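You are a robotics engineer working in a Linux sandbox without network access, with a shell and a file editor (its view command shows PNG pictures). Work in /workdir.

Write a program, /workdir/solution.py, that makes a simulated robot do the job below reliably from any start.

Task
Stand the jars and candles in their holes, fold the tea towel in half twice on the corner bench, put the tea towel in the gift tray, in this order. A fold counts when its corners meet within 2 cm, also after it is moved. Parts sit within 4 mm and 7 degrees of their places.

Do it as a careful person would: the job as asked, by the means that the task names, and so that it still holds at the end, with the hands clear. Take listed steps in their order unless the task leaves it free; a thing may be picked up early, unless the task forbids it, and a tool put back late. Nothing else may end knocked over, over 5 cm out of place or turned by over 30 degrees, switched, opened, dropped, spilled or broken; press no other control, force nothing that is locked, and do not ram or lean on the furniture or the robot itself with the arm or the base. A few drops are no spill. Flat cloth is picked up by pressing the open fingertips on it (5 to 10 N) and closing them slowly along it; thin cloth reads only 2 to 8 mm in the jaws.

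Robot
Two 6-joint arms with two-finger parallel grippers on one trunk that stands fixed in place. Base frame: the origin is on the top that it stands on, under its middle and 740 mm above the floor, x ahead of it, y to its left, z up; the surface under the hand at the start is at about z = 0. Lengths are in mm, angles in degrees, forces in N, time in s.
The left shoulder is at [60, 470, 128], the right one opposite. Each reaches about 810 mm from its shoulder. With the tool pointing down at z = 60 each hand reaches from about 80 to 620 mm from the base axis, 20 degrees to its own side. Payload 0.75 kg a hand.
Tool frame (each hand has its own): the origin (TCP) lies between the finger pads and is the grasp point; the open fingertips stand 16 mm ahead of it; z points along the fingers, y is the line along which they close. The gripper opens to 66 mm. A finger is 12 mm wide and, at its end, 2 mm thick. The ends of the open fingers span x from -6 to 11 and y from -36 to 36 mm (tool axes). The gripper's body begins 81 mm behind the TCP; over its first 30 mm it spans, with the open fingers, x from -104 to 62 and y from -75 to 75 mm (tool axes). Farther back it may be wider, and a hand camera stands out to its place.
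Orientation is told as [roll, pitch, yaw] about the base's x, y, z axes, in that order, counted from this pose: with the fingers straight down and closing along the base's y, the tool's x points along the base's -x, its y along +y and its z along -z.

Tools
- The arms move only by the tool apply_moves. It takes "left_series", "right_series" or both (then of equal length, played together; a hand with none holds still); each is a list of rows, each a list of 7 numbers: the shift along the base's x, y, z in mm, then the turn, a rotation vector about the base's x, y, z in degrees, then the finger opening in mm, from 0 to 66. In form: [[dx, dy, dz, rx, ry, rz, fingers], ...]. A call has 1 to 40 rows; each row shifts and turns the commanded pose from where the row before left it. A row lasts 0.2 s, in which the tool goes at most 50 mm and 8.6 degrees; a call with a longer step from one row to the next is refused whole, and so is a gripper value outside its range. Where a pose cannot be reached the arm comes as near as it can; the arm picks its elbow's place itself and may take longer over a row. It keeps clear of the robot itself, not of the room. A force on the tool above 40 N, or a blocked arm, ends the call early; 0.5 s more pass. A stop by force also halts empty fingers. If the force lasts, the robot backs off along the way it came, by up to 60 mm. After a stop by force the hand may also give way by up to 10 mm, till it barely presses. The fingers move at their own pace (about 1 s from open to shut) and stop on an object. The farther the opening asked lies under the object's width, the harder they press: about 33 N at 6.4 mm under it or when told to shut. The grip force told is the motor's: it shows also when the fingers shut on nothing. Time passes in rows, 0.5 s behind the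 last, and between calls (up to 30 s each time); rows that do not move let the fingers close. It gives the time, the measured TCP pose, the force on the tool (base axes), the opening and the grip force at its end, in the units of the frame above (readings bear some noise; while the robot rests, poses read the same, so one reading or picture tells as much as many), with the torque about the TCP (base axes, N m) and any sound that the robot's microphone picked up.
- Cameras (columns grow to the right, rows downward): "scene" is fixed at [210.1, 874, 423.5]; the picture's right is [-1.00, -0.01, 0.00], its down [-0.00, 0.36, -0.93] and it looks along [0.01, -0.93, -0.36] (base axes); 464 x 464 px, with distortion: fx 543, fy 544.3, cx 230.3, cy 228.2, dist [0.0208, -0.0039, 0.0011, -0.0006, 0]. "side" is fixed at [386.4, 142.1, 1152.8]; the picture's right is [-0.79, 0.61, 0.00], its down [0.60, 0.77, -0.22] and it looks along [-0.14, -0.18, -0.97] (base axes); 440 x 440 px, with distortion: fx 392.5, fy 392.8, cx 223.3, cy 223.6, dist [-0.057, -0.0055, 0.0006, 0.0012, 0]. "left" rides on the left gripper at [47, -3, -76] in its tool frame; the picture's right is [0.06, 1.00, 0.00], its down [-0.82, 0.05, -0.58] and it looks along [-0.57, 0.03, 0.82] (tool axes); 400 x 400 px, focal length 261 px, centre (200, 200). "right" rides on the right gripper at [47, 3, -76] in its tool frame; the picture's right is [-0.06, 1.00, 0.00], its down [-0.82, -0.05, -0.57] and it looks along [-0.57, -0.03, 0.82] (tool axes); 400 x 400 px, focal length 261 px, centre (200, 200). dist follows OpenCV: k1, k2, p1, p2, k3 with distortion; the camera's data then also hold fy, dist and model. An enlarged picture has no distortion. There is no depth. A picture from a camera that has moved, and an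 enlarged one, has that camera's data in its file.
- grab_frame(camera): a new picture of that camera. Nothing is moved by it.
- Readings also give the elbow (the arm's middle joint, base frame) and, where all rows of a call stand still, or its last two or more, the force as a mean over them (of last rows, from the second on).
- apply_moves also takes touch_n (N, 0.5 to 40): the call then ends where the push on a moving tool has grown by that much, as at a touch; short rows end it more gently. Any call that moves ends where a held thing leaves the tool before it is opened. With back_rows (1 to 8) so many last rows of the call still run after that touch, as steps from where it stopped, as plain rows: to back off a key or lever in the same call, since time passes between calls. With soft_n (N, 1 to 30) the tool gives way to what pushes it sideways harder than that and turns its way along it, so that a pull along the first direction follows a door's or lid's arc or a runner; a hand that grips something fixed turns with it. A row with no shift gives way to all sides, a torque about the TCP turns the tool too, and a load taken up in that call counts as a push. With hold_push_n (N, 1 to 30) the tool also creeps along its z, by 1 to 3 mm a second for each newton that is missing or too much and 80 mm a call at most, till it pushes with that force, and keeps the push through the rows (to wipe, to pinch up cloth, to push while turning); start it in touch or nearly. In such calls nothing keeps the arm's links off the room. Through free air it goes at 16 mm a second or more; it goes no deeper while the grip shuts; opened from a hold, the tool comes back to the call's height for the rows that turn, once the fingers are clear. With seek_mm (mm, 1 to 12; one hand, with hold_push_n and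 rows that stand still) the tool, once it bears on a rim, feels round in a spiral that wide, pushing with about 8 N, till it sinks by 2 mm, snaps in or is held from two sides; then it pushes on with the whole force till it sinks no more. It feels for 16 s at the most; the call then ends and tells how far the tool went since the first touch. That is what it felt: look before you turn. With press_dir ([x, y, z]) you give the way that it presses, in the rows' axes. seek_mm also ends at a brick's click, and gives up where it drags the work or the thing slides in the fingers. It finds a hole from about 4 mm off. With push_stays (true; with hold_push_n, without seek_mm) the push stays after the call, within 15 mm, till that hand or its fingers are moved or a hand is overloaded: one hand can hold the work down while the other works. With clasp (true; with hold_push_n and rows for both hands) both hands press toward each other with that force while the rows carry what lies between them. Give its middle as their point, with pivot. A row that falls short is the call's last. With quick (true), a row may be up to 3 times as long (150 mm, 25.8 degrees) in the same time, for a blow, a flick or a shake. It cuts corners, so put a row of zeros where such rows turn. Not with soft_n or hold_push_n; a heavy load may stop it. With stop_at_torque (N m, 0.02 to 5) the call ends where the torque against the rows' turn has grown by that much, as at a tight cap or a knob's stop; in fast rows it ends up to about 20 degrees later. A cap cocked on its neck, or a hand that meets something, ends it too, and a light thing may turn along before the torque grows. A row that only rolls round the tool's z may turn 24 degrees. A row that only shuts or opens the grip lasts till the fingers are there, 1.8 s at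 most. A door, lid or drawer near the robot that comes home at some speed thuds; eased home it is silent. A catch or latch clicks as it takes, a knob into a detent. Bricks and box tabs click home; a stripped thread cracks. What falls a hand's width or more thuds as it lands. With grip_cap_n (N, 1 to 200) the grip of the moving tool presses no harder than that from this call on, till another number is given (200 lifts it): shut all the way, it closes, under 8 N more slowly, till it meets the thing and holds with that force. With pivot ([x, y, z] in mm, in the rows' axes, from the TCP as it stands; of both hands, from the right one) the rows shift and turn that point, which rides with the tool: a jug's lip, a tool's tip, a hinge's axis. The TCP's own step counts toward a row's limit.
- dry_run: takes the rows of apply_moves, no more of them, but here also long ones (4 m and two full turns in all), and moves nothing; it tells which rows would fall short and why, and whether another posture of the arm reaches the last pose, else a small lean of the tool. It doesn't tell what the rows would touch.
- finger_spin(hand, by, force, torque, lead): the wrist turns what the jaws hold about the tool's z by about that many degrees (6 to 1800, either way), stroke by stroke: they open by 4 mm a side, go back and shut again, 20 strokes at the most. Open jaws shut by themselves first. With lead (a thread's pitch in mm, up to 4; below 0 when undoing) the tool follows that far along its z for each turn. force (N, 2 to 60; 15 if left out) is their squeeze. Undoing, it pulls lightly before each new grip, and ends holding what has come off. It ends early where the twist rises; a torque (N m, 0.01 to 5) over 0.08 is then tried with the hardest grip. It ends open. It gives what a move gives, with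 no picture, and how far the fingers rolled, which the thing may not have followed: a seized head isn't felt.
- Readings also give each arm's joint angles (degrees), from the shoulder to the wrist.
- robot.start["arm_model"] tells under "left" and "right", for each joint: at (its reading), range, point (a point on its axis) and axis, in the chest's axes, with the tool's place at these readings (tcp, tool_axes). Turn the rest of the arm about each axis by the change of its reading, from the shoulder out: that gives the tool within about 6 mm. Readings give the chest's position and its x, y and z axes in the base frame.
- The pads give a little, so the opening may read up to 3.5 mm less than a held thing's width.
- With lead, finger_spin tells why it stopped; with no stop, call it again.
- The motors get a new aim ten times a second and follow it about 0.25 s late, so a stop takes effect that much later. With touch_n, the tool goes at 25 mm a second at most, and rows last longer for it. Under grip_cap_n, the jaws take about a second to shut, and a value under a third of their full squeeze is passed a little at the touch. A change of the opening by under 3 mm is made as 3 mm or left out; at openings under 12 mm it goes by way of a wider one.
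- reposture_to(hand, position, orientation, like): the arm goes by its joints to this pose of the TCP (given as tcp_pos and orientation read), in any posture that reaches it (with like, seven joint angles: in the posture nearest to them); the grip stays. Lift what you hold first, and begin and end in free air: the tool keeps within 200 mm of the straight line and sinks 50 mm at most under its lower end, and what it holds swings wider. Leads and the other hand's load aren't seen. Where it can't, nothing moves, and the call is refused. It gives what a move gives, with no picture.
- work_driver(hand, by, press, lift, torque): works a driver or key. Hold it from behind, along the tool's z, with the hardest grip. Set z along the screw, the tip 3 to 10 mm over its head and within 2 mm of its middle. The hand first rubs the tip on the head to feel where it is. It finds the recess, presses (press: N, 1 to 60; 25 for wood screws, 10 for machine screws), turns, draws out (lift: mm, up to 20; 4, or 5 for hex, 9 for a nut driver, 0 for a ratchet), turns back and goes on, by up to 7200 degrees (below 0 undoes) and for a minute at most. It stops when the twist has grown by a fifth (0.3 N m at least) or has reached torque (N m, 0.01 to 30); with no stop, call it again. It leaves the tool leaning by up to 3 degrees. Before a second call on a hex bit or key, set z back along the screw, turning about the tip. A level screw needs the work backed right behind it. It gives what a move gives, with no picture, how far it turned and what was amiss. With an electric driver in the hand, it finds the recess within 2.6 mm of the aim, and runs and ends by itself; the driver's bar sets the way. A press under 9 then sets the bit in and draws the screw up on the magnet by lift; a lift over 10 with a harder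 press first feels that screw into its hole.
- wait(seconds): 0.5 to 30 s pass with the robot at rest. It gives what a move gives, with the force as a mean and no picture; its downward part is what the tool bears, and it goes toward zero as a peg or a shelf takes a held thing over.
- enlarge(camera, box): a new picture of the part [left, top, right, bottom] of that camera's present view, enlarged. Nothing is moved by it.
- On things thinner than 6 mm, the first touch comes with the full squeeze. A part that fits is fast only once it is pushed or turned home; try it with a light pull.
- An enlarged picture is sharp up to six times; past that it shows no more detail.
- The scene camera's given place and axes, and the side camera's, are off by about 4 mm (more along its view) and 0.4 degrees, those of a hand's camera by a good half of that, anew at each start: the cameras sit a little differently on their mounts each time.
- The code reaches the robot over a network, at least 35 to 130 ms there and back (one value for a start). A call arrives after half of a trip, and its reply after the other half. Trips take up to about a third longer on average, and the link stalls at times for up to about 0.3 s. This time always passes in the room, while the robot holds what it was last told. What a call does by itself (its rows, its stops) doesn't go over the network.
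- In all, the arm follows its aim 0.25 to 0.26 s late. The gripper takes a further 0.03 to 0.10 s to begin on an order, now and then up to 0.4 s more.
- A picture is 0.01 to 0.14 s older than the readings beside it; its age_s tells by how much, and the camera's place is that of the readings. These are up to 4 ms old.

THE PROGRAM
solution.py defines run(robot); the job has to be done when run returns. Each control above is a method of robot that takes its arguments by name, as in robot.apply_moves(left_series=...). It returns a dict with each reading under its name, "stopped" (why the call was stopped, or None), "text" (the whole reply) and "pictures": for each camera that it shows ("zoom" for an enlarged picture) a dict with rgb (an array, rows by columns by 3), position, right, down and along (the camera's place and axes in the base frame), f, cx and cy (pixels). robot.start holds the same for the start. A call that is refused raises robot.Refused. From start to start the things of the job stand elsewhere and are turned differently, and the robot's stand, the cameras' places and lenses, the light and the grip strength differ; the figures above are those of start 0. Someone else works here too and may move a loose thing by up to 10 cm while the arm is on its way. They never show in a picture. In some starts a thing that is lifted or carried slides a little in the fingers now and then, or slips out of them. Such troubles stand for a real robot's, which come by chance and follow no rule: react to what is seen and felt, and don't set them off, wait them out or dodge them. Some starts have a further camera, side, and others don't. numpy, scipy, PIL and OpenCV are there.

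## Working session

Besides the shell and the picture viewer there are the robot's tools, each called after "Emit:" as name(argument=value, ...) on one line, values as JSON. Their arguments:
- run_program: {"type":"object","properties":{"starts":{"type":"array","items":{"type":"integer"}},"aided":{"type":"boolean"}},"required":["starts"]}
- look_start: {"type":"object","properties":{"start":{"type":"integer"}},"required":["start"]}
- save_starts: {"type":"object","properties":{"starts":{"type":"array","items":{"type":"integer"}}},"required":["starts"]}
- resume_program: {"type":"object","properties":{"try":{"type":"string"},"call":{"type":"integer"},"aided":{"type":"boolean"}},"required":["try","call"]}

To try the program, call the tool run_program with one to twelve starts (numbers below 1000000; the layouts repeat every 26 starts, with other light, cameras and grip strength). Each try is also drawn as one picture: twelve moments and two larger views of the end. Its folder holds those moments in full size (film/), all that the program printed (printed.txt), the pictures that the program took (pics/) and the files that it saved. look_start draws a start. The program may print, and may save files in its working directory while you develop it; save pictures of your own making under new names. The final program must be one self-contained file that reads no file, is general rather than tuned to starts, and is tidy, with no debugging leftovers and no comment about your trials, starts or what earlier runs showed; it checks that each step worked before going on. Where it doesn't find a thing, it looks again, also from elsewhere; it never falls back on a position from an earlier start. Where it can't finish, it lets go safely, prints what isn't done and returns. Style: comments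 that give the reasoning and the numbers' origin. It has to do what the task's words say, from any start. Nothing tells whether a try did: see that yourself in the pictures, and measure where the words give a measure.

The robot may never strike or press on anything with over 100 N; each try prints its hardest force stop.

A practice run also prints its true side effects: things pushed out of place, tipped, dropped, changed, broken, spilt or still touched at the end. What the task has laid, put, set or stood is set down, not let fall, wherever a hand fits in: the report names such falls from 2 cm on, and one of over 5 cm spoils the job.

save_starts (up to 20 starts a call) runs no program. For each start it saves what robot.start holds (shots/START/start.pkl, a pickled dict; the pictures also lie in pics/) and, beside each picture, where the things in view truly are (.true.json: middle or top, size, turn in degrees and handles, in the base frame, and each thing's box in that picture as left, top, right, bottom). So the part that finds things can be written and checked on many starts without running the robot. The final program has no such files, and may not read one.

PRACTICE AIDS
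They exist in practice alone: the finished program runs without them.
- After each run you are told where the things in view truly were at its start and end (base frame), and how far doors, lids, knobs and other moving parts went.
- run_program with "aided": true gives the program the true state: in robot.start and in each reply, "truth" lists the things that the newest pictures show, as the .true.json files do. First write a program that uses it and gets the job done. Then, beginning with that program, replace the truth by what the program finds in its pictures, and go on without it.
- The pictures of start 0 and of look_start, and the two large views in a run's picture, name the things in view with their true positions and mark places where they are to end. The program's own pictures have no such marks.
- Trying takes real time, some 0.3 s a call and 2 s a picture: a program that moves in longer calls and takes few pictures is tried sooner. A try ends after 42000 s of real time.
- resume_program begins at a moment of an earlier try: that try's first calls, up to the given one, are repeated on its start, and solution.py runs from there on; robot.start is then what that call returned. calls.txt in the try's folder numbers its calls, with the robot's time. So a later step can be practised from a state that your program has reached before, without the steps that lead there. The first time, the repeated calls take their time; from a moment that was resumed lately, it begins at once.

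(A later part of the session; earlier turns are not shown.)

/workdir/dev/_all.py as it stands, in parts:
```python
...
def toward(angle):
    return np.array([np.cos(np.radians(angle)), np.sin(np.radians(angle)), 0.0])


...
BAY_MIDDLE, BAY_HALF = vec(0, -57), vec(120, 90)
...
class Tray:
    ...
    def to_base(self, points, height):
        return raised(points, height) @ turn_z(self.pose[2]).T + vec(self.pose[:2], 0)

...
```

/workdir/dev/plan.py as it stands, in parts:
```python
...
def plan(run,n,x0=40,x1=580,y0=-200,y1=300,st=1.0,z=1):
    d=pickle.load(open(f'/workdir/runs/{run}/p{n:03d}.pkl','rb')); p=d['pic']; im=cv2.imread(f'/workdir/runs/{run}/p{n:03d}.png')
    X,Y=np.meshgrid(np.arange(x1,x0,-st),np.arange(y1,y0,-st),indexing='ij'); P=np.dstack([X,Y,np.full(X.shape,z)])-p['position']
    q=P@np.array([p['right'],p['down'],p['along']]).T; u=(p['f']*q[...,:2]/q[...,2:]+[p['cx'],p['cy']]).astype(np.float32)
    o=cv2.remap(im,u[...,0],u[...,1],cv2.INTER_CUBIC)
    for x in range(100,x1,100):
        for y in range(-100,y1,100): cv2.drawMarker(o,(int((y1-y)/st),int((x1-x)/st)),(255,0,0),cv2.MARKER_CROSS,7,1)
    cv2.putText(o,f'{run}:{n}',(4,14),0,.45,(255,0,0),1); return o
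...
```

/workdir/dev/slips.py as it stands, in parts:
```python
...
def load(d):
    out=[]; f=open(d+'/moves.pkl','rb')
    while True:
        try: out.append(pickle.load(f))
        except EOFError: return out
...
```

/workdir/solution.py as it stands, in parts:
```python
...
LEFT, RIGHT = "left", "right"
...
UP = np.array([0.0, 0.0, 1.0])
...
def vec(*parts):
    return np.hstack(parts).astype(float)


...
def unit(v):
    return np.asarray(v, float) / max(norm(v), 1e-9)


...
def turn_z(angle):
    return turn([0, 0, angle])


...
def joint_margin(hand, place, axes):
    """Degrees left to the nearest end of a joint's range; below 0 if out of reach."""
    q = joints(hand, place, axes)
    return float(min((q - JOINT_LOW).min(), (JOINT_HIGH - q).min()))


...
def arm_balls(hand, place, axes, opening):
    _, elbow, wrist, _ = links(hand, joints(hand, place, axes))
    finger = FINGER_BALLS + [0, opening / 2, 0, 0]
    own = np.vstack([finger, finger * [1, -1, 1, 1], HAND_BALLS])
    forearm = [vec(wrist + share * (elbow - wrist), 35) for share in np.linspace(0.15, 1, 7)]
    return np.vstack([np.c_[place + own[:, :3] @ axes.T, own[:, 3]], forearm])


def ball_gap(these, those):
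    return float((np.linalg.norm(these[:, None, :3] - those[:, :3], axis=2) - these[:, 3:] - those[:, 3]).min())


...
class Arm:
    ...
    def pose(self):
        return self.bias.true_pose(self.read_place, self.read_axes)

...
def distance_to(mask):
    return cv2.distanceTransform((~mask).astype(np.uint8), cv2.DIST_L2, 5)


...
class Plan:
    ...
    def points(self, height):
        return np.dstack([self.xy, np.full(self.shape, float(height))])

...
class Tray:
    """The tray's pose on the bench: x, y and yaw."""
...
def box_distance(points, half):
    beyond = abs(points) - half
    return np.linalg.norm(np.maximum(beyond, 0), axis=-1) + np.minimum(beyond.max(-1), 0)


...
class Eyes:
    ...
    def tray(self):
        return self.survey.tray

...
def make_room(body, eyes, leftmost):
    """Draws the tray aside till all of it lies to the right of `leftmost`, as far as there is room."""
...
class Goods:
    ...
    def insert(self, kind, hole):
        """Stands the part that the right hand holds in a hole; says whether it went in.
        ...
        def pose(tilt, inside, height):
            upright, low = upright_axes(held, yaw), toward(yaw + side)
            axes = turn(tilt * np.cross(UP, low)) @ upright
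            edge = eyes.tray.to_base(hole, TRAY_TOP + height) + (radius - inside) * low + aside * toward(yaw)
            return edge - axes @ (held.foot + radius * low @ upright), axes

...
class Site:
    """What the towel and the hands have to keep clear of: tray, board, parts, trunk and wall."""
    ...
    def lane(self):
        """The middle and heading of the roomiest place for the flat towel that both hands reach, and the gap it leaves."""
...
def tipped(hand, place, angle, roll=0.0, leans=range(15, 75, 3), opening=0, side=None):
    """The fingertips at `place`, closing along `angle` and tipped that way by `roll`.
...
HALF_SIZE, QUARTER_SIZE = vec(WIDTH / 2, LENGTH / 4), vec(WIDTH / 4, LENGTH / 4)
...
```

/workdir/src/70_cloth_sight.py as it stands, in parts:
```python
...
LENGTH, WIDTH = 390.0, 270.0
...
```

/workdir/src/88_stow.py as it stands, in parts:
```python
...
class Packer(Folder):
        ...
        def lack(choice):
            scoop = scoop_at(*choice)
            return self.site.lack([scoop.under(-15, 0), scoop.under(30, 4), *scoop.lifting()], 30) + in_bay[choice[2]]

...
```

```bash
cd /workdir && cat > dev/t80.py <<'E'
import sys; sys.path.insert(0,'/workdir')
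from solution import *
def cl(pl,pr,ol,o): return int(ball_gap(arm_balls(LEFT,*pl,ol),arm_balls(RIGHT,*pr,o)))
for m,a in (((400,20),-8),((330,60),0),((330,60),-30),((300,100),-45),((380,100),15)):
    place=lambda along,across: vec(m,0)+turn_z(a)@vec(vec(across,along)-QUARTER_SIZE,0)
    print(m,a)
    for along in (18,30,45):
      for lroll,llean in ((0,25),(15,25),(15,35),(25,35),(15,45),(30,45)):
        out=[]
        for side in (1,-1):
          for roll,lean in ((50,0),(50,15),(40,15)):
            pl=tipped(LEFT,place(along,25)+45*UP,a,lroll,[llean]); pl2=tipped(LEFT,place(along,22)+28*UP,a,lroll,[llean])
            # wrist away from the left hand
            pr=[tipped(RIGHT,place(d,70)+3*UP,a+90,roll,[-lean*side],66,side) for d in (-12,25)]
            out.append('%3d/%3d m%3d'%(min(cl(pl,p,3,66) for p in pr),cl(pl2,pr[1],3,66),min(joint_margin(RIGHT,*p) for p in pr)))
        print('  ',along,lroll,llean,'Lm%3d'%joint_margin(LEFT,*pl),' | '.join(out))
E
python3 dev/t80.py
```

```text
(400, 20) -8
   18 0 25 Lm 27 -44/-47 m 18 | -37/-42 m 32 | -47/-44 m 31 | -36/-43 m  4 | -43/-47 m -4 | -65/-58 m -6
   18 15 25 Lm 28 -31/-31 m 18 | -15/-16 m 32 | -20/-21 m 31 | -41/-44 m  4 | -32/-33 m -4 | -45/-46 m -6
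   18 15 35 Lm 17 -21/-25 m 18 |  -9/-16 m 32 | -20/-19 m 31 | -28/-31 m  4 | -22/-23 m -4 | -40/-38 m -6
   18 25 35 Lm  5 -10/-12 m 18 |   4/  0 m 32 |  -3/ -3 m 31 | -25/-25 m  4 | -12/-12 m -4 | -27/-26 m -6
   18 15 45 Lm 13 -13/-19 m 18 |  -7/-12 m 32 | -17/-21 m 31 | -16/-22 m  4 | -12/-17 m -4 | -32/-29 m -6
   18 30 45 Lm -1   0/ -3 m 18 |  10/  7 m 32 |   3/  1 m 31 | -12/-11 m  4 |   0/  0 m -4 | -16/-13 m -6
   30 0 25 Lm 28 -32/-38 m 18 | -28/-35 m 32 | -43/-40 m 31 | -26/-35 m  4 | -31/-38 m -4 | -54/-50 m -6
   30 15 25 Lm 27 -21/-23 m 18 |  -8/-13 m 32 | -18/-18 m 31 | -29/-32 m  4 | -23/-23 m -4 | -39/-40 m -6
   30 15 35 Lm 16 -10/-17 m 18 |  -2/ -9 m 32 | -15/-16 m 31 | -16/-21 m  4 | -12/-15 m -4 | -31/-30 m -6
   30 25 35 Lm  4  -1/ -5 m 18 |  10/  4 m 32 |   0/  0 m 31 | -13/-14 m  4 |  -3/ -3 m -4 | -20/-19 m -6
   30 15 45 Lm 13  -4/ -8 m 18 |   0/ -3 m 32 |  -9/-14 m 31 |  -6/-11 m  4 |  -3/ -7 m -4 | -21/-21 m -6
   30 30 45 Lm  0   8/  4 m 18 |  17/ 13 m 32 |   9/  5 m 31 |   0/ -1 m  4 |   9/  7 m -4 |  -8/ -5 m -6
   45 0 25 Lm 31 -17/-24 m 18 | -16/-24 m 32 | -33/-35 m 31 | -14/-22 m  4 | -17/-24 m -4 | -39/-38 m -6
   45 15 25 Lm 25  -9/-13 m 18 |   0/ -6 m 32 | -12/-12 m 31 | -15/-18 m  4 | -10/-12 m -4 | -29/-29 m -6
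   45 15 35 Lm 16   1/ -4 m 18 |   6/  1 m 32 |  -5/ -9 m 31 |  -1/ -7 m  4 |   1/ -3 m -4 | -18/-17 m -6
   45 25 35 Lm  4  10/  4 m 18 |  18/ 13 m 32 |   7/  4 m 31 |   0/ -1 m  4 |   9/  6 m -4 |  -9/ -8 m -6
   45 15 45 Lm 13   9/  5 m 18 |  12/  7 m 32 |   0/ -4 m 31 |   7/  3 m  4 |   9/  6 m -4 |  -7/ -8 m -6
   45 30 45 Lm  0  17/ 16 m 18 |  23/ 22 m 32 |  17/ 13 m 31 |  13/ 10 m  4 |  21/ 18 m -4 |   3/  5 m -6
(330, 60) 0
   18 0 25 Lm 32 -44/-47 m 19 | -37/-42 m 32 | -47/-44 m 31 | -36/-43 m  4 | -43/-47 m -4 | -65/-58 m -6
   18 15 25 Lm 20 -31/-31 m 19 | -15/-16 m 32 | -20/-21 m 31 | -41/-44 m  4 | -32/-33 m -4 | -45/-46 m -6
   18 15 35 Lm  6 -21/-25 m 19 |  -9/-16 m 32 | -20/-19 m 31 | -28/-31 m  4 | -22/-23 m -4 | -40/-38 m -6
   18 25 35 Lm  0 -10/-12 m 19 |   4/  0 m 32 |  -3/ -3 m 31 | -25/-25 m  4 | -12/-12 m -4 | -27/-26 m -6
   18 15 45 Lm  0 -13/-19 m 19 |  -7/-12 m 32 | -17/-21 m 31 | -16/-22 m  4 | -12/-17 m -4 | -32/-29 m -6
   18 30 45 Lm-17   0/ -3 m 19 |  10/  7 m 32 |   3/  1 m 31 | -12/-11 m  4 |   0/  0 m -4 | -16/-13 m -6
   30 0 25 Lm 31 -32/-38 m 19 | -28/-35 m 32 | -43/-40 m 31 | -26/-35 m  4 | -31/-38 m -4 | -54/-50 m -6
   30 15 25 Lm 19 -21/-23 m 19 |  -8/-13 m 32 | -18/-18 m 31 | -29/-32 m  4 | -23/-23 m -4 | -39/-40 m -6
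   30 15 35 Lm  5 -10/-17 m 19 |  -2/ -9 m 32 | -15/-16 m 31 | -16/-21 m  4 | -12/-15 m -4 | -31/-30 m -6
   30 25 35 Lm  0  -1/ -5 m 19 |  10/  4 m 32 |   0/  0 m 31 | -13/-14 m  4 |  -3/ -3 m -4 | -20/-19 m -6
   30 15 45 Lm  0  -4/ -8 m 19 |   0/ -3 m 32 |  -9/-14 m 31 |  -6/-11 m  4 |  -3/ -7 m -4 | -21/-21 m -6
   30 30 45 Lm-23   8/  4 m 19 |  17/ 13 m 32 |   9/  5 m 31 |   0/ -1 m  4 |   9/  7 m -4 |  -8/ -5 m -6
   45 0 25 Lm 30 -17/-24 m 19 | -16/-24 m 32 | -33/-35 m 31 | -14/-22 m  4 | -17/-24 m -4 | -39/-38 m -6
   45 15 25 Lm 18  -9/-13 m 19 |   0/ -6 m 32 | -12/-12 m 31 | -15/-18 m  4 | -10/-12 m -4 | -29/-29 m -6
   45 15 35 Lm  4   1/ -4 m 19 |   6/  1 m 32 |  -5/ -9 m 31 |  -1/ -7 m  4 |   1/ -3 m -4 | -18/-17 m -6
   45 25 35 Lm -2  10/  4 m 19 |  18/ 13 m 32 |   7/  4 m 31 |   0/ -1 m  4 |   9/  6 m -4 |  -9/ -8 m -6
   45 15 45 Lm  0   9/  5 m 19 |  12/  7 m 32 |   0/ -4 m 31 |   7/  3 m  4 |   9/  6 m -4 |  -7/ -8 m -6
   45 30 45 Lm-30  17/ 16 m 19 |  23/ 22 m 32 |  17/ 13 m 31 |  13/ 10 m  4 |  21/ 18 m -4 |   3/  5 m -6
(330, 60) -30
   18 0 25 Lm 42 -44/-47 m-16 | -37/-42 m  7 | -47/-44 m  7 | -36/-43 m-10 | -43/-47 m  6 | -65/-58 m  6
   18 15 25 Lm 22 -31/-31 m-16 | -15/-16 m  7 | -20/-21 m  7 | -41/-44 m-10 | -32/-33 m  6 | -45/-46 m  6
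   18 15 35 Lm 21 -21/-25 m-16 |  -9/-16 m  7 | -20/-19 m  7 | -28/-31 m-10 | -22/-23 m  6 | -40/-38 m  6
   18 25 35 Lm 10 -10/-12 m-16 |   4/  0 m  7 |  -3/ -3 m  7 | -25/-25 m-10 | -12/-12 m  6 | -27/-26 m  6
   18 15 45 Lm 26 -13/-19 m-16 |  -7/-12 m  7 | -17/-21 m  7 | -16/-22 m-10 | -12/-17 m  6 | -32/-29 m  6
   18 30 45 Lm  9   0/ -3 m-16 |  10/  7 m  7 |   3/  1 m  7 | -12/-11 m-10 |   0/  0 m  6 | -16/-13 m  6
   30 0 25 Lm 42 -32/-38 m-16 | -28/-35 m  7 | -43/-40 m  7 | -26/-35 m-10 | -31/-38 m  6 | -54/-50 m  6
   30 15 25 Lm 22 -21/-23 m-16 |  -8/-13 m  7 | -18/-18 m  7 | -29/-32 m-10 | -23/-23 m  6 | -39/-40 m  6
   30 15 35 Lm 22 -10/-17 m-16 |  -2/ -9 m  7 | -15/-16 m  7 | -16/-21 m-10 | -12/-15 m  6 | -31/-30 m  6
   30 25 35 Lm 11  -1/ -5 m-16 |  10/  4 m  7 |   0/  0 m  7 | -13/-14 m-10 |  -3/ -3 m  6 | -20/-19 m  6
   30 15 45 Lm 27  -4/ -8 m-16 |   0/ -3 m  7 |  -9/-14 m  7 |  -6/-11 m-10 |  -3/ -7 m  6 | -21/-21 m  6
   30 30 45 Lm  8   8/  4 m-16 |  17/ 13 m  7 |   9/  5 m  7 |   0/ -1 m-10 |   9/  7 m  6 |  -8/ -5 m  6
   45 0 25 Lm 42 -17/-24 m-16 | -16/-24 m  7 | -33/-35 m  7 | -14/-22 m-10 | -17/-24 m  6 | -39/-38 m  6
   45 15 25 Lm 23  -9/-13 m-16 |   0/ -6 m  7 | -12/-12 m  7 | -15/-18 m-10 | -10/-12 m  6 | -29/-29 m  6
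   45 15 35 Lm 23   1/ -4 m-16 |   6/  1 m  7 |  -5/ -9 m  7 |  -1/ -7 m-10 |   1/ -3 m  6 | -18/-17 m  6
   45 25 35 Lm 12  10/  4 m-16 |  18/ 13 m  7 |   7/  4 m  7 |   0/ -1 m-10 |   9/  6 m  6 |  -9/ -8 m  6
   45 15 45 Lm 29   9/  5 m-16 |  12/  7 m  7 |   0/ -4 m  7 |   7/  3 m-10 |   9/  6 m  6 |  -7/ -8 m  6
   45 30 45 Lm  7  17/ 16 m-16 |  23/ 22 m  7 |  17/ 13 m  7 |  13/ 10 m-10 |  21/ 18 m  6 |   3/  5 m  6
(300, 100) -45
   18 0 25 Lm 44 -44/-47 m  0 | -37/-42 m -4 | -47/-44 m -5 | -36/-43 m 13 | -43/-47 m -4 | -65/-58 m -4
   18 15 25 Lm 26 -31/-31 m  0 | -15/-16 m -4 | -20/-21 m -5 | -41/-44 m 13 | -32/-33 m -4 | -45/-46 m -4
   18 15 35 Lm 30 -21/-25 m  0 |  -9/-16 m -4 | -20/-19 m -5 | -28/-31 m 13 | -22/-23 m -4 | -40/-38 m -4
   18 25 35 Lm 22 -10/-12 m  0 |   4/  0 m -4 |  -3/ -3 m -5 | -25/-25 m 13 | -12/-12 m -4 | -27/-26 m -4
   18 15 45 Lm 29 -13/-19 m  0 |  -7/-12 m -4 | -17/-21 m -5 | -16/-22 m 13 | -12/-17 m -4 | -32/-29 m -4
   18 30 45 Lm  2   0/ -3 m  0 |  10/  7 m -4 |   3/  1 m -5 | -12/-11 m 13 |   0/  0 m -4 | -16/-13 m -4
   30 0 25 Lm 43 -32/-38 m  0 | -28/-35 m -4 | -43/-40 m -5 | -26/-35 m 13 | -31/-38 m -4 | -54/-50 m -4
   30 15 25 Lm 26 -21/-23 m  0 |  -8/-13 m -4 | -18/-18 m -5 | -29/-32 m 13 | -23/-23 m -4 | -39/-40 m -4
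   30 15 35 Lm 31 -10/-17 m  0 |  -2/ -9 m -4 | -15/-16 m -5 | -16/-21 m 13 | -12/-15 m -4 | -31/-30 m -4
   30 25 35 Lm 23  -1/ -5 m  0 |  10/  4 m -4 |   0/  0 m -5 | -13/-14 m 13 |  -3/ -3 m -4 | -20/-19 m -4
   30 15 45 Lm 28  -4/ -8 m  0 |   0/ -3 m -4 |  -9/-14 m -5 |  -6/-11 m 13 |  -3/ -7 m -4 | -21/-21 m -4
   30 30 45 Lm  2   8/  4 m  0 |  17/ 13 m -4 |   9/  5 m -5 |   0/ -1 m 13 |   9/  7 m -4 |  -8/ -5 m -4
   45 0 25 Lm 43 -17/-24 m  0 | -16/-24 m -4 | -33/-35 m -5 | -14/-22 m 13 | -17/-24 m -4 | -39/-38 m -4
   45 15 25 Lm 27  -9/-13 m  0 |   0/ -6 m -4 | -12/-12 m -5 | -15/-18 m 13 | -10/-12 m -4 | -29/-29 m -4
   45 15 35 Lm 33   1/ -4 m  0 |   6/  1 m -4 |  -5/ -9 m -5 |  -1/ -7 m 13 |   1/ -3 m -4 | -18/-17 m -4
   45 25 35 Lm 23  10/  4 m  0 |  18/ 13 m -4 |   7/  4 m -5 |   0/ -1 m 13 |   9/  6 m -4 |  -9/ -8 m -4
   45 15 45 Lm 27   9/  5 m  0 |  12/  7 m -4 |   0/ -4 m -5 |   7/  3 m 13 |   9/  6 m -4 |  -7/ -8 m -4
   45 30 45 Lm  1  17/ 16 m  0 |  23/ 22 m -4 |  17/ 13 m -5 |  13/ 10 m 13 |  21/ 18 m -4 |   3/  5 m -4
(380, 100) 15
   18 0 25 Lm 30 -44/-47 m 21 | -37/-42 m  8 | -47/-44 m  4 | -36/-43 m -7 | -43/-47 m-10 | -65/-58 m -1
   18 15 25 Lm 22 -31/-31 m 21 | -15/-16 m  8 | -20/-21 m  4 | -41/-44 m -7 | -32/-33 m-10 | -45/-46 m -1
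   18 15 35 Lm  6 -21/-25 m 21 |  -9/-16 m  8 | -20/-19 m  4 | -28/-31 m -7 | -22/-23 m-10 | -40/-38 m -1
   18 25 35 Lm  5 -10/-12 m 21 |   4/  0 m  8 |  -3/ -3 m  4 | -25/-25 m -7 | -12/-12 m-10 | -27/-26 m -1
   18 15 45 Lm -7 -13/-19 m 21 |  -7/-12 m  8 | -17/-21 m  4 | -16/-22 m -7 | -12/-17 m-10 | -32/-29 m -1
   18 30 45 Lm  0   0/ -3 m 21 |  10/  7 m  8 |   3/  1 m  4 | -12/-11 m -7 |   0/  0 m-10 | -16/-13 m -1
   30 0 25 Lm 29 -32/-38 m 21 | -28/-35 m  8 | -43/-40 m  4 | -26/-35 m -7 | -31/-38 m-10 | -54/-50 m -1
   30 15 25 Lm 21 -21/-23 m 21 |  -8/-13 m  8 | -18/-18 m  4 | -29/-32 m -7 | -23/-23 m-10 | -39/-40 m -1
   30 15 35 Lm  5 -10/-17 m 21 |  -2/ -9 m  8 | -15/-16 m  4 | -16/-21 m -7 | -12/-15 m-10 | -31/-30 m -1
   30 25 35 Lm  4  -1/ -5 m 21 |  10/  4 m  8 |   0/  0 m  4 | -13/-14 m -7 |  -3/ -3 m-10 | -20/-19 m -1
   30 15 45 Lm -7  -4/ -8 m 21 |   0/ -3 m  8 |  -9/-14 m  4 |  -6/-11 m -7 |  -3/ -7 m-10 | -21/-21 m -1
   30 30 45 Lm  0   8/  4 m 21 |  17/ 13 m  8 |   9/  5 m  4 |   0/ -1 m -7 |   9/  7 m-10 |  -8/ -5 m -1
   45 0 25 Lm 28 -17/-24 m 21 | -16/-24 m  8 | -33/-35 m  4 | -14/-22 m -7 | -17/-24 m-10 | -39/-38 m -1
   45 15 25 Lm 19  -9/-13 m 21 |   0/ -6 m  8 | -12/-12 m  4 | -15/-18 m -7 | -10/-12 m-10 | -29/-29 m -1
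   45 15 35 Lm  4   1/ -4 m 21 |   6/  1 m  8 |  -5/ -9 m  4 |  -1/ -7 m -7 |   1/ -3 m-10 | -18/-17 m -1
   45 25 35 Lm  3  10/  4 m 21 |  18/ 13 m  8 |   7/  4 m  4 |   0/ -1 m -7 |   9/  6 m-10 |  -9/ -8 m -1
   45 15 45 Lm -7   9/  5 m 21 |  12/  7 m  8 |   0/ -4 m  4 |   7/  3 m -7 |   9/  6 m-10 |  -7/ -8 m -1
   45 30 45 Lm  0  17/ 16 m 21 |  23/ 22 m  8 |  17/ 13 m  4 |  13/ 10 m -7 |  21/ 18 m-10 |   3/  5 m -1
```

```bash
cd /workdir && sed -n 1,60p src/40_tray.py; grep -l "make_room\|PULLS" dev/*.py; ls shots | tr '\n' ' '; ls shots/0 shots/0/pics; python3 -c "
import json;print(json.load(open('shots/0/pics/000_scene.true.json')))" | cut -c1-1500; grep -h "TRAY " runs/10[0-2]*/notes.txt | grep -v BACK | sort -u | head -20
```

```text
# ---------------------------------------------------------------- the gift tray

# Measured in pictures, in the tray's own frame: x across it, y toward the holes.
TRAY_HALF, TRAY_TOP, TRAY_FLOOR = vec(128, 155), 24.0, 6.0
BAY_MIDDLE, BAY_HALF = vec(0, -57), vec(120, 90)
JAR, CANDLE = "jar", "candle"
HOLE_RADIUS = {JAR: 19.5, CANDLE: 11.5}
HOLES = [(kind, vec(x, y)) for kind, y in ((JAR, 122), (CANDLE, 62)) for x in (-75, 0, 75)]


def box_sides(middle, half, count):
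    """Points along a rectangle's sides and the outward normal at each."""
    points, normals = [], []
    for normal in ((1, 0), (0, 1), (-1, 0), (0, -1)):
        for share in np.linspace(-0.95, 0.95, count):
            points.append(middle + half * (vec(normal) + share * vec(normal[::-1])))
            normals.append(normal)
    return np.array(points), np.array(normals, float)


def circle(count):
    angles = np.linspace(0, 2 * np.pi, count, endpoint=False)
    return np.stack([np.cos(angles), np.sin(angles)], 1)


def raised(points, height):
    points = np.asarray(points, float)
    return np.concatenate([points[..., :2], np.broadcast_to(height, points.shape[:-1])[..., None]], -1)


class Tray:
    """The tray's pose on the bench: x, y and yaw."""

    def __init__(self, pose):
        self.pose = vec(pose)

    def to_base(self, points, height):
        return raised(points, height) @ turn_z(self.pose[2]).T + vec(self.pose[:2], 0)

    def to_own(self, points):
        return ((raised(points, 0) - vec(self.pose[:2], 0)) @ turn_z(self.pose[2]))[..., :2]

    def distance(self, points, middle=0.0, half=TRAY_HALF):
        """Level distance from the tray's outline, or from another box in it; below 0 inside."""
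        return box_distance(self.to_own(points) - middle, half)


def box_distance(points, half):
    beyond = abs(points) - half
    return np.linalg.norm(np.maximum(beyond, 0), axis=-1) + np.minimum(beyond.max(-1), 0)


def search_tray(picture):
    """Rough tray poses, best first: its outline must hold the wood, and its holes be dark."""
    plan = Plan((-80, -860), (800, 300), 4.0)
    wood = plan.draw(picture.lens, picture.wood, TRAY_TOP)
    bench = plan.draw(picture.lens, picture.bench, TRAY_TOP)
    if wood.sum() * plan.step ** 2 < 12000:
dev/_all.py
0 1 10 11 12 13 14 15 16 17 18 19 2 20 21 22 23 24 25 3 4 5 6 7 8 9 shots/0:
pics
start.pkl

shots/0/pics:
000_left.json
000_left.png
000_left.true.json
000_right.json
000_right.png
000_right.true.json
000_scene.json
000_scene.png
000_scene.true.json
000_side.json
000_side.png
000_side.true.json
{'time_s': 0.0, 'things': [{'name': 'gift tray', 'centre': [329.0, -428.0, 12.0], 'size': [256.0, 310.0, 24.0], 'yaw': -6.0, 'tilt': 0, 'foot_top_z': [0.0, 24.0], 'box': [121, 176, 246, 227]}, {'name': 'jam jar', 'centre': [237.0, 359.0, 33.0], 'size': [38.0, 38.0, 54.0], 'yaw': 2.0, 'tilt': 0, 'foot_top_z': [6.0, 60.0], 'box': [197, 362, 230, 421]}, {'name': 'jam jar', 'centre': [353.0, 343.0, 33.0], 'size': [38.0, 38.0, 54.0], 'yaw': -19.0, 'tilt': 0, 'foot_top_z': [6.0, 60.0], 'box': [96, 354, 133, 411]}, {'name': 'jam jar', 'centre': [413.0, 343.0, 33.0], 'size': [38.0, 38.0, 54.0], 'yaw': -90.0, 'tilt': 0, 'foot_top_z': [6.0, 60.0], 'box': [43, 354, 82, 405]}, {'name': 'beeswax candle', 'centre': [256.0, 276.0, 41.0], 'size': [22.0, 22.0, 70.0], 'yaw': -90.0, 'tilt': 0, 'foot_top_z': [6.0, 76.0], 'box': [192, 315, 210, 371]}, {'name': 'beeswax candle', 'centre': [314.0, 279.0, 41.0], 'size': [22.0, 22.0, 70.0], 'yaw': 149.0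, 'tilt': 0, 'foot_top_z': [6.0, 76.0], 'box': [145, 316, 166, 373]}, {'name': 'beeswax candle', 'centre': [393.0, 272.0, 41.0], 'size': [22.0, 22.0, 70.0], 'yaw': -135.0, 'tilt': 0, 'foot_top_z': [6.0, 76.0], 'box': [84, 313, 105, 370]}, {'name': 'tea towel', 'centre': [373.0, 5.0, 21.0], 'corners': [[306.0, -52.0, 48.0], [385.0, -123.0, 3.0], [458.0, 78.0, 13.0], [341.0, 107.0, 2.0]], 'top_z': 74.0, 'own_corners': [[387.0, 120.0, 2.0], [318.0, -9.0, 1.0], [394.0, -110.0, 1.0], [404.0, 79.0, 1.0]], 'lies_open': 0.24, 'box': [83, 234, 187, 311]}, {'nam
#26 t48 TRAY [ 326.2 -425.6  354. ] [ 326.2 -425.6  354. ] 238.0
#33 t61 TRAY [ 382.1 -393.3  301.7] [ 400.8 -379.   301.3] 168.0
#40 t79 TRAY [ 348.2 -274.   330. ] [ 401.1 -374.1  331.3] 158.0
#40 t81 TRAY [ 316.8 -162.1  265.9] [ 447.5 -366.1  269.6] 196.0
#40 t81 TRAY [ 327.7 -246.6   50. ] [ 405.7 -380.3   49.7] 230.0
#42 t80 TRAY [ 313.2 -303.7  285.3] [ 433.1 -369.4  286.9] 250.0
#43 t83 TRAY [ 330.8 -311.6   66.3] [ 414.1 -392.9   65.9] 162.0
#47 t94 TRAY [ 356.7 -174.4  144.3] [ 382.4 -338.2  143.1] 250.0
```

```bash
cd /workdir && cat > dev/layouts.py <<'E'
import json,glob,sys,numpy as np
sys.path.insert(0,'/workdir')
import solution as s
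from solution import *
def things(n):
    out={}
    for f in glob.glob(f'/workdir/shots/{n}/pics/*.true.json'):
        for t in json.load(open(f))['things']: out.setdefault(t['name'],t)
    return out
class FE:
    def __init__(s,pose): s.tray=Tray(pose)
class FB:
    def __init__(s,e): s.e=e; s.arm={RIGHT:type('A',(),{'place':vec(0,0,0),'axes':np.eye(3)})}; s.n=0
    def travel(s,*a,**k): pass
    settle=travel
    def move(s,*a,**k): return None
    def follow(s,p,**k):
        if k.get('bearing'):
            d=p[RIGHT][1][0]-p[RIGHT][0][0]; s.e.tray=Tray(s.e.tray.pose+vec((d-6*unit(d))[:2],0)); s.n+=1
s.locate_tray=lambda *a:None
def layout(n,room=True):
    th=things(n); t=th['gift tray']; e=FE(vec(t['centre'][:2],t['yaw'])); home=e.tray.pose.copy()
    site=Site(e); bd=th['plywood goods board']
    xy=(site.plan.points(0)-vec(bd['centre'][:2],0))@turn_z(bd['yaw'])
    site.board=box_distance(xy[...,:2],vec(75,120))<0; site.from_board=(distance_to(site.board)-distance_to(~site.board))*2
    if room: make_room(FB(e),e,min(-200,site.board_edge-420))
    return e,site,home
if __name__=='__main__':
    for n in range(26):
        e,site,home=layout(n); print(n,home.round(),e.tray.pose.round(),site.board_edge,site.lane())
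E
python3 dev/layouts.py
```

```text
0 [ 329. -428.   -6.] [ 329. -428.   -6.] 238.0 (array([320.,  20.,   0.]), 0.0, np.float64(65.03366846465688))
1 [ 327. -310.   66.] [ 420. -386.   66.] 166.0 (array([320., -12.,   0.]), 0.0, np.float64(45.53846153846155))
2 [ 317. -305.  -74.] [ 424. -372.  -74.] 250.0 (array([320.,  20.,   0.]), 0.0, np.float64(65.03366846465688))
3 [ 389. -252. -177.] [ 366. -360. -177.] 240.0 (array([320.,  20.,   0.]), 0.0, np.float64(65.03366846465688))
4 [ 346. -276.  -30.] [ 401. -371.  -30.] 206.0 (array([320.,  20.,   0.]), 0.0, np.float64(53.89801699022786))
5 [ 332. -246.   50.] [ 412. -361.   50.] 238.0 (array([320.,  20.,   0.]), 0.0, np.float64(44.57821648714617))
6 [ 379. -396.  -59.] [ 405. -381.  -59.] 188.0 (array([320.,  12.,   0.]), 0.0, np.float64(43.53846153846155))
7 [ 410. -368.  -85.] [ 410. -368.  -85.] 250.0 (array([320.,  20.,   0.]), 0.0, np.float64(65.03366846465688))
8 [ 347. -313. -115.] [ 408. -364. -115.] 176.0 (array([320.,   0.,   0.]), 0.0, np.float64(43.82953023751047))
9 [ 327. -303.  157.] [ 419. -342.  157.] 176.0 (array([320.,  20.,   0.]), -2.0, np.float64(29.71744161691763))
10 [ 358. -174.  144.] [ 370. -346.  144.] 250.0 (array([320.,  36.,   0.]), 0.0, np.float64(43.26618808894226))
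11 [ 280. -196.   94.] [ 339. -366.   94.] 248.0 (array([320.,  20.,   0.]), 0.0, np.float64(65.03366846465688))
12 [ 368. -220.    4.] [ 339. -367.    4.] 250.0 (array([320.,  20.,   0.]), 0.0, np.float64(65.03366846465688))
13 [ 319. -244. -154.] [ 367. -343. -154.] 248.0 (array([320.,  36.,   0.]), 0.0, np.float64(45.113285776331395))
14 [ 398. -185.  -91.] [ 395. -335.  -91.] 250.0 (array([320.,  20.,   0.]), 0.0, np.float64(65.03366846465688))
15 [ 385. -463. -112.] [ 385. -463. -112.] 188.0 (array([320.,  12.,   0.]), 0.0, np.float64(43.53846153846155))
16 [ 321. -162.  -94.] [ 438. -346.  -94.] 238.0 (array([320.,  20.,   0.]), 0.0, np.float64(65.03366846465688))
17 [ 362. -348.   -8.] [ 368. -398.   -8.] 188.0 (array([320.,  12.,   0.]), 0.0, np.float64(44.034990495662626))
18 [ 330. -461.   14.] [ 330. -461.   14.] 136.0 (array([320., -40.,   0.]), 0.0, np.float64(43.53846153846155))
19 [ 347. -229.  180.] [ 311. -364.  180.] 188.0 (array([320.,  12.,   0.]), 0.0, np.float64(43.53846153846155))
20 [ 388. -351.   86.] [ 385. -401.   86.] 160.0 (array([320., -16.,   0.]), 0.0, np.float64(43.53846153846155))
21 [ 326. -363.  108.] [ 366. -361.  108.] 198.0 (array([320.,  20.,   0.]), 0.0, np.float64(46.29181581835286))
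22 [ 336. -287.  164.] [ 351. -345.  164.] 176.0 (array([320.,  12.,   0.]), 0.0, np.float64(31.863773613869164))
23 [ 331. -347.  115.] [ 372. -376.  115.] 188.0 (array([320.,  12.,   0.]), 0.0, np.float64(43.82953023751047))
24 [ 325. -204. -122.] [ 405. -354. -122.] 238.0 (array([320.,  20.,   0.]), 0.0, np.float64(45.0950549909187))
25 [ 347. -204.  -15.] [ 347. -384.  -15.] 250.0 (array([320.,  20.,   0.]), 0.0, np.float64(65.03366846465688))
```

```bash
cd /workdir && cat > dev/t81.py <<'E'
from layouts import *
WAY=((265,200,0),(225,178,0),(185,165,0),(150,153,0),(112,130,10),(80,94,20),(48,48,30),(25,19,30),(13,32,30),(-10,90,20))
for n in range(26):
    e,site,home=layout(n); tray=e.tray; row=[]
    for turn_ in (0,180):
      a=tray.pose[2]+turn_; edge=tray.to_base(BAY_MIDDLE,0)-LENGTH/4*toward(a)
      for side in (1,-1):
        ls=[]
        for cant in (-15,0,10,20):
            worst=0
            for i,(al,h,roll) in enumerate(WAY):
                worst=max(worst,min(site.lack([{RIGHT:tipped(RIGHT,edge+al*toward(a)+h*UP,a,roll+dr,[-cant*side],0,side)}],10) for dr in ((0,15,-15,30,-30) if i<5 else (0,10,-10))))
            ls.append('%3d'%worst if worst else '  .')
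        row.append(''.join(ls))
    print('%2d %5d'%(n,tray.pose[2]),' |'.join(row))
E
cd dev && python3 t81.py
```

```text
 0    -6  14 19 17 13 | 12 19 18 14 |  3  3  2  0 |  2  3  2  0
 1    66   .  2 25 44 |  .  .  1  3 |  .  .  .  0 | 37 12  .  .
 2   -74   .  .  .  . |  .  .  .  . |  .  .  .  0 |  .  .  .  .
 3  -177   .  .  .  . |  .  .  .  . |  0  .  .  4 |  .  .  .  1
 4   -30   .  .  1  7 |  .  .  0  6 |  .  .  .  0 |  .  .  .  .
 5    50   .  . 17 37 |  .  0  4  5 |  6  .  .  0 | 30 11  .  .
 6   -59   .  .  .  . |  .  .  .  . |  .  .  .  0 |  .  .  .  .
 7   -85   .  .  .  . |  .  .  .  . |  .  .  .  0 |  .  .  .  .
 8  -115   .  .  .  . |  .  .  .  . |  0  .  .  0 |  2  .  .  1
 9   157   3 13 18 23 |  .  2  9 20 |  4  1  .  0 | 17  5  .  .
10   144   .  .  .  . |  .  .  .  . |  1  .  .  0 |  .  .  .  .
11    94   .  .  .  . |  .  .  .  . |  .  .  .  0 |  .  .  .  .
12     4   7 12 12  8 |  6 12 12  9 |  .  .  .  0 |  .  .  .  .
13  -154   .  .  .  . |  .  .  .  . |  .  1  1  0 |  .  1  1  .
14   -91   .  .  .  . |  .  .  .  . |  .  .  .  0 |  .  0  1  2
15  -112   .  .  1  8 |  .  .  0  7 |  .  .  .  0 |  .  .  .  .
16   -94   .  .  .  . |  .  .  .  . |  .  .  .  0 |  .  1  3  4
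17    -8   1  8 10  8 |  0  8 10  9 |  .  .  .  0 |  .  .  .  .
18    14  14  6  3  7 | 14  7  2  7 |  .  .  0  3 |  .  .  0  3
19   180   0  .  .  . |  1  .  .  . |  .  1  7 12 |  .  .  6 11
20    86   .  .  .  . |  .  .  .  0 |  .  .  .  0 |  .  .  .  .
21   108   .  .  .  . |  .  .  .  . |  .  .  .  0 |  .  .  .  .
22   164   .  .  .  . |  .  .  .  . |  2  .  .  0 |  .  .  .  .
23   115   .  .  .  . |  .  .  .  . |  .  .  .  0 |  .  .  .  .
24  -122   .  .  .  . |  .  .  .  . |  2  .  .  0 |  3  .  3  3
25   -15   3 11 17 19 |  . 10 16 19 |  4  .  .  0 |  4  0  .  .
```

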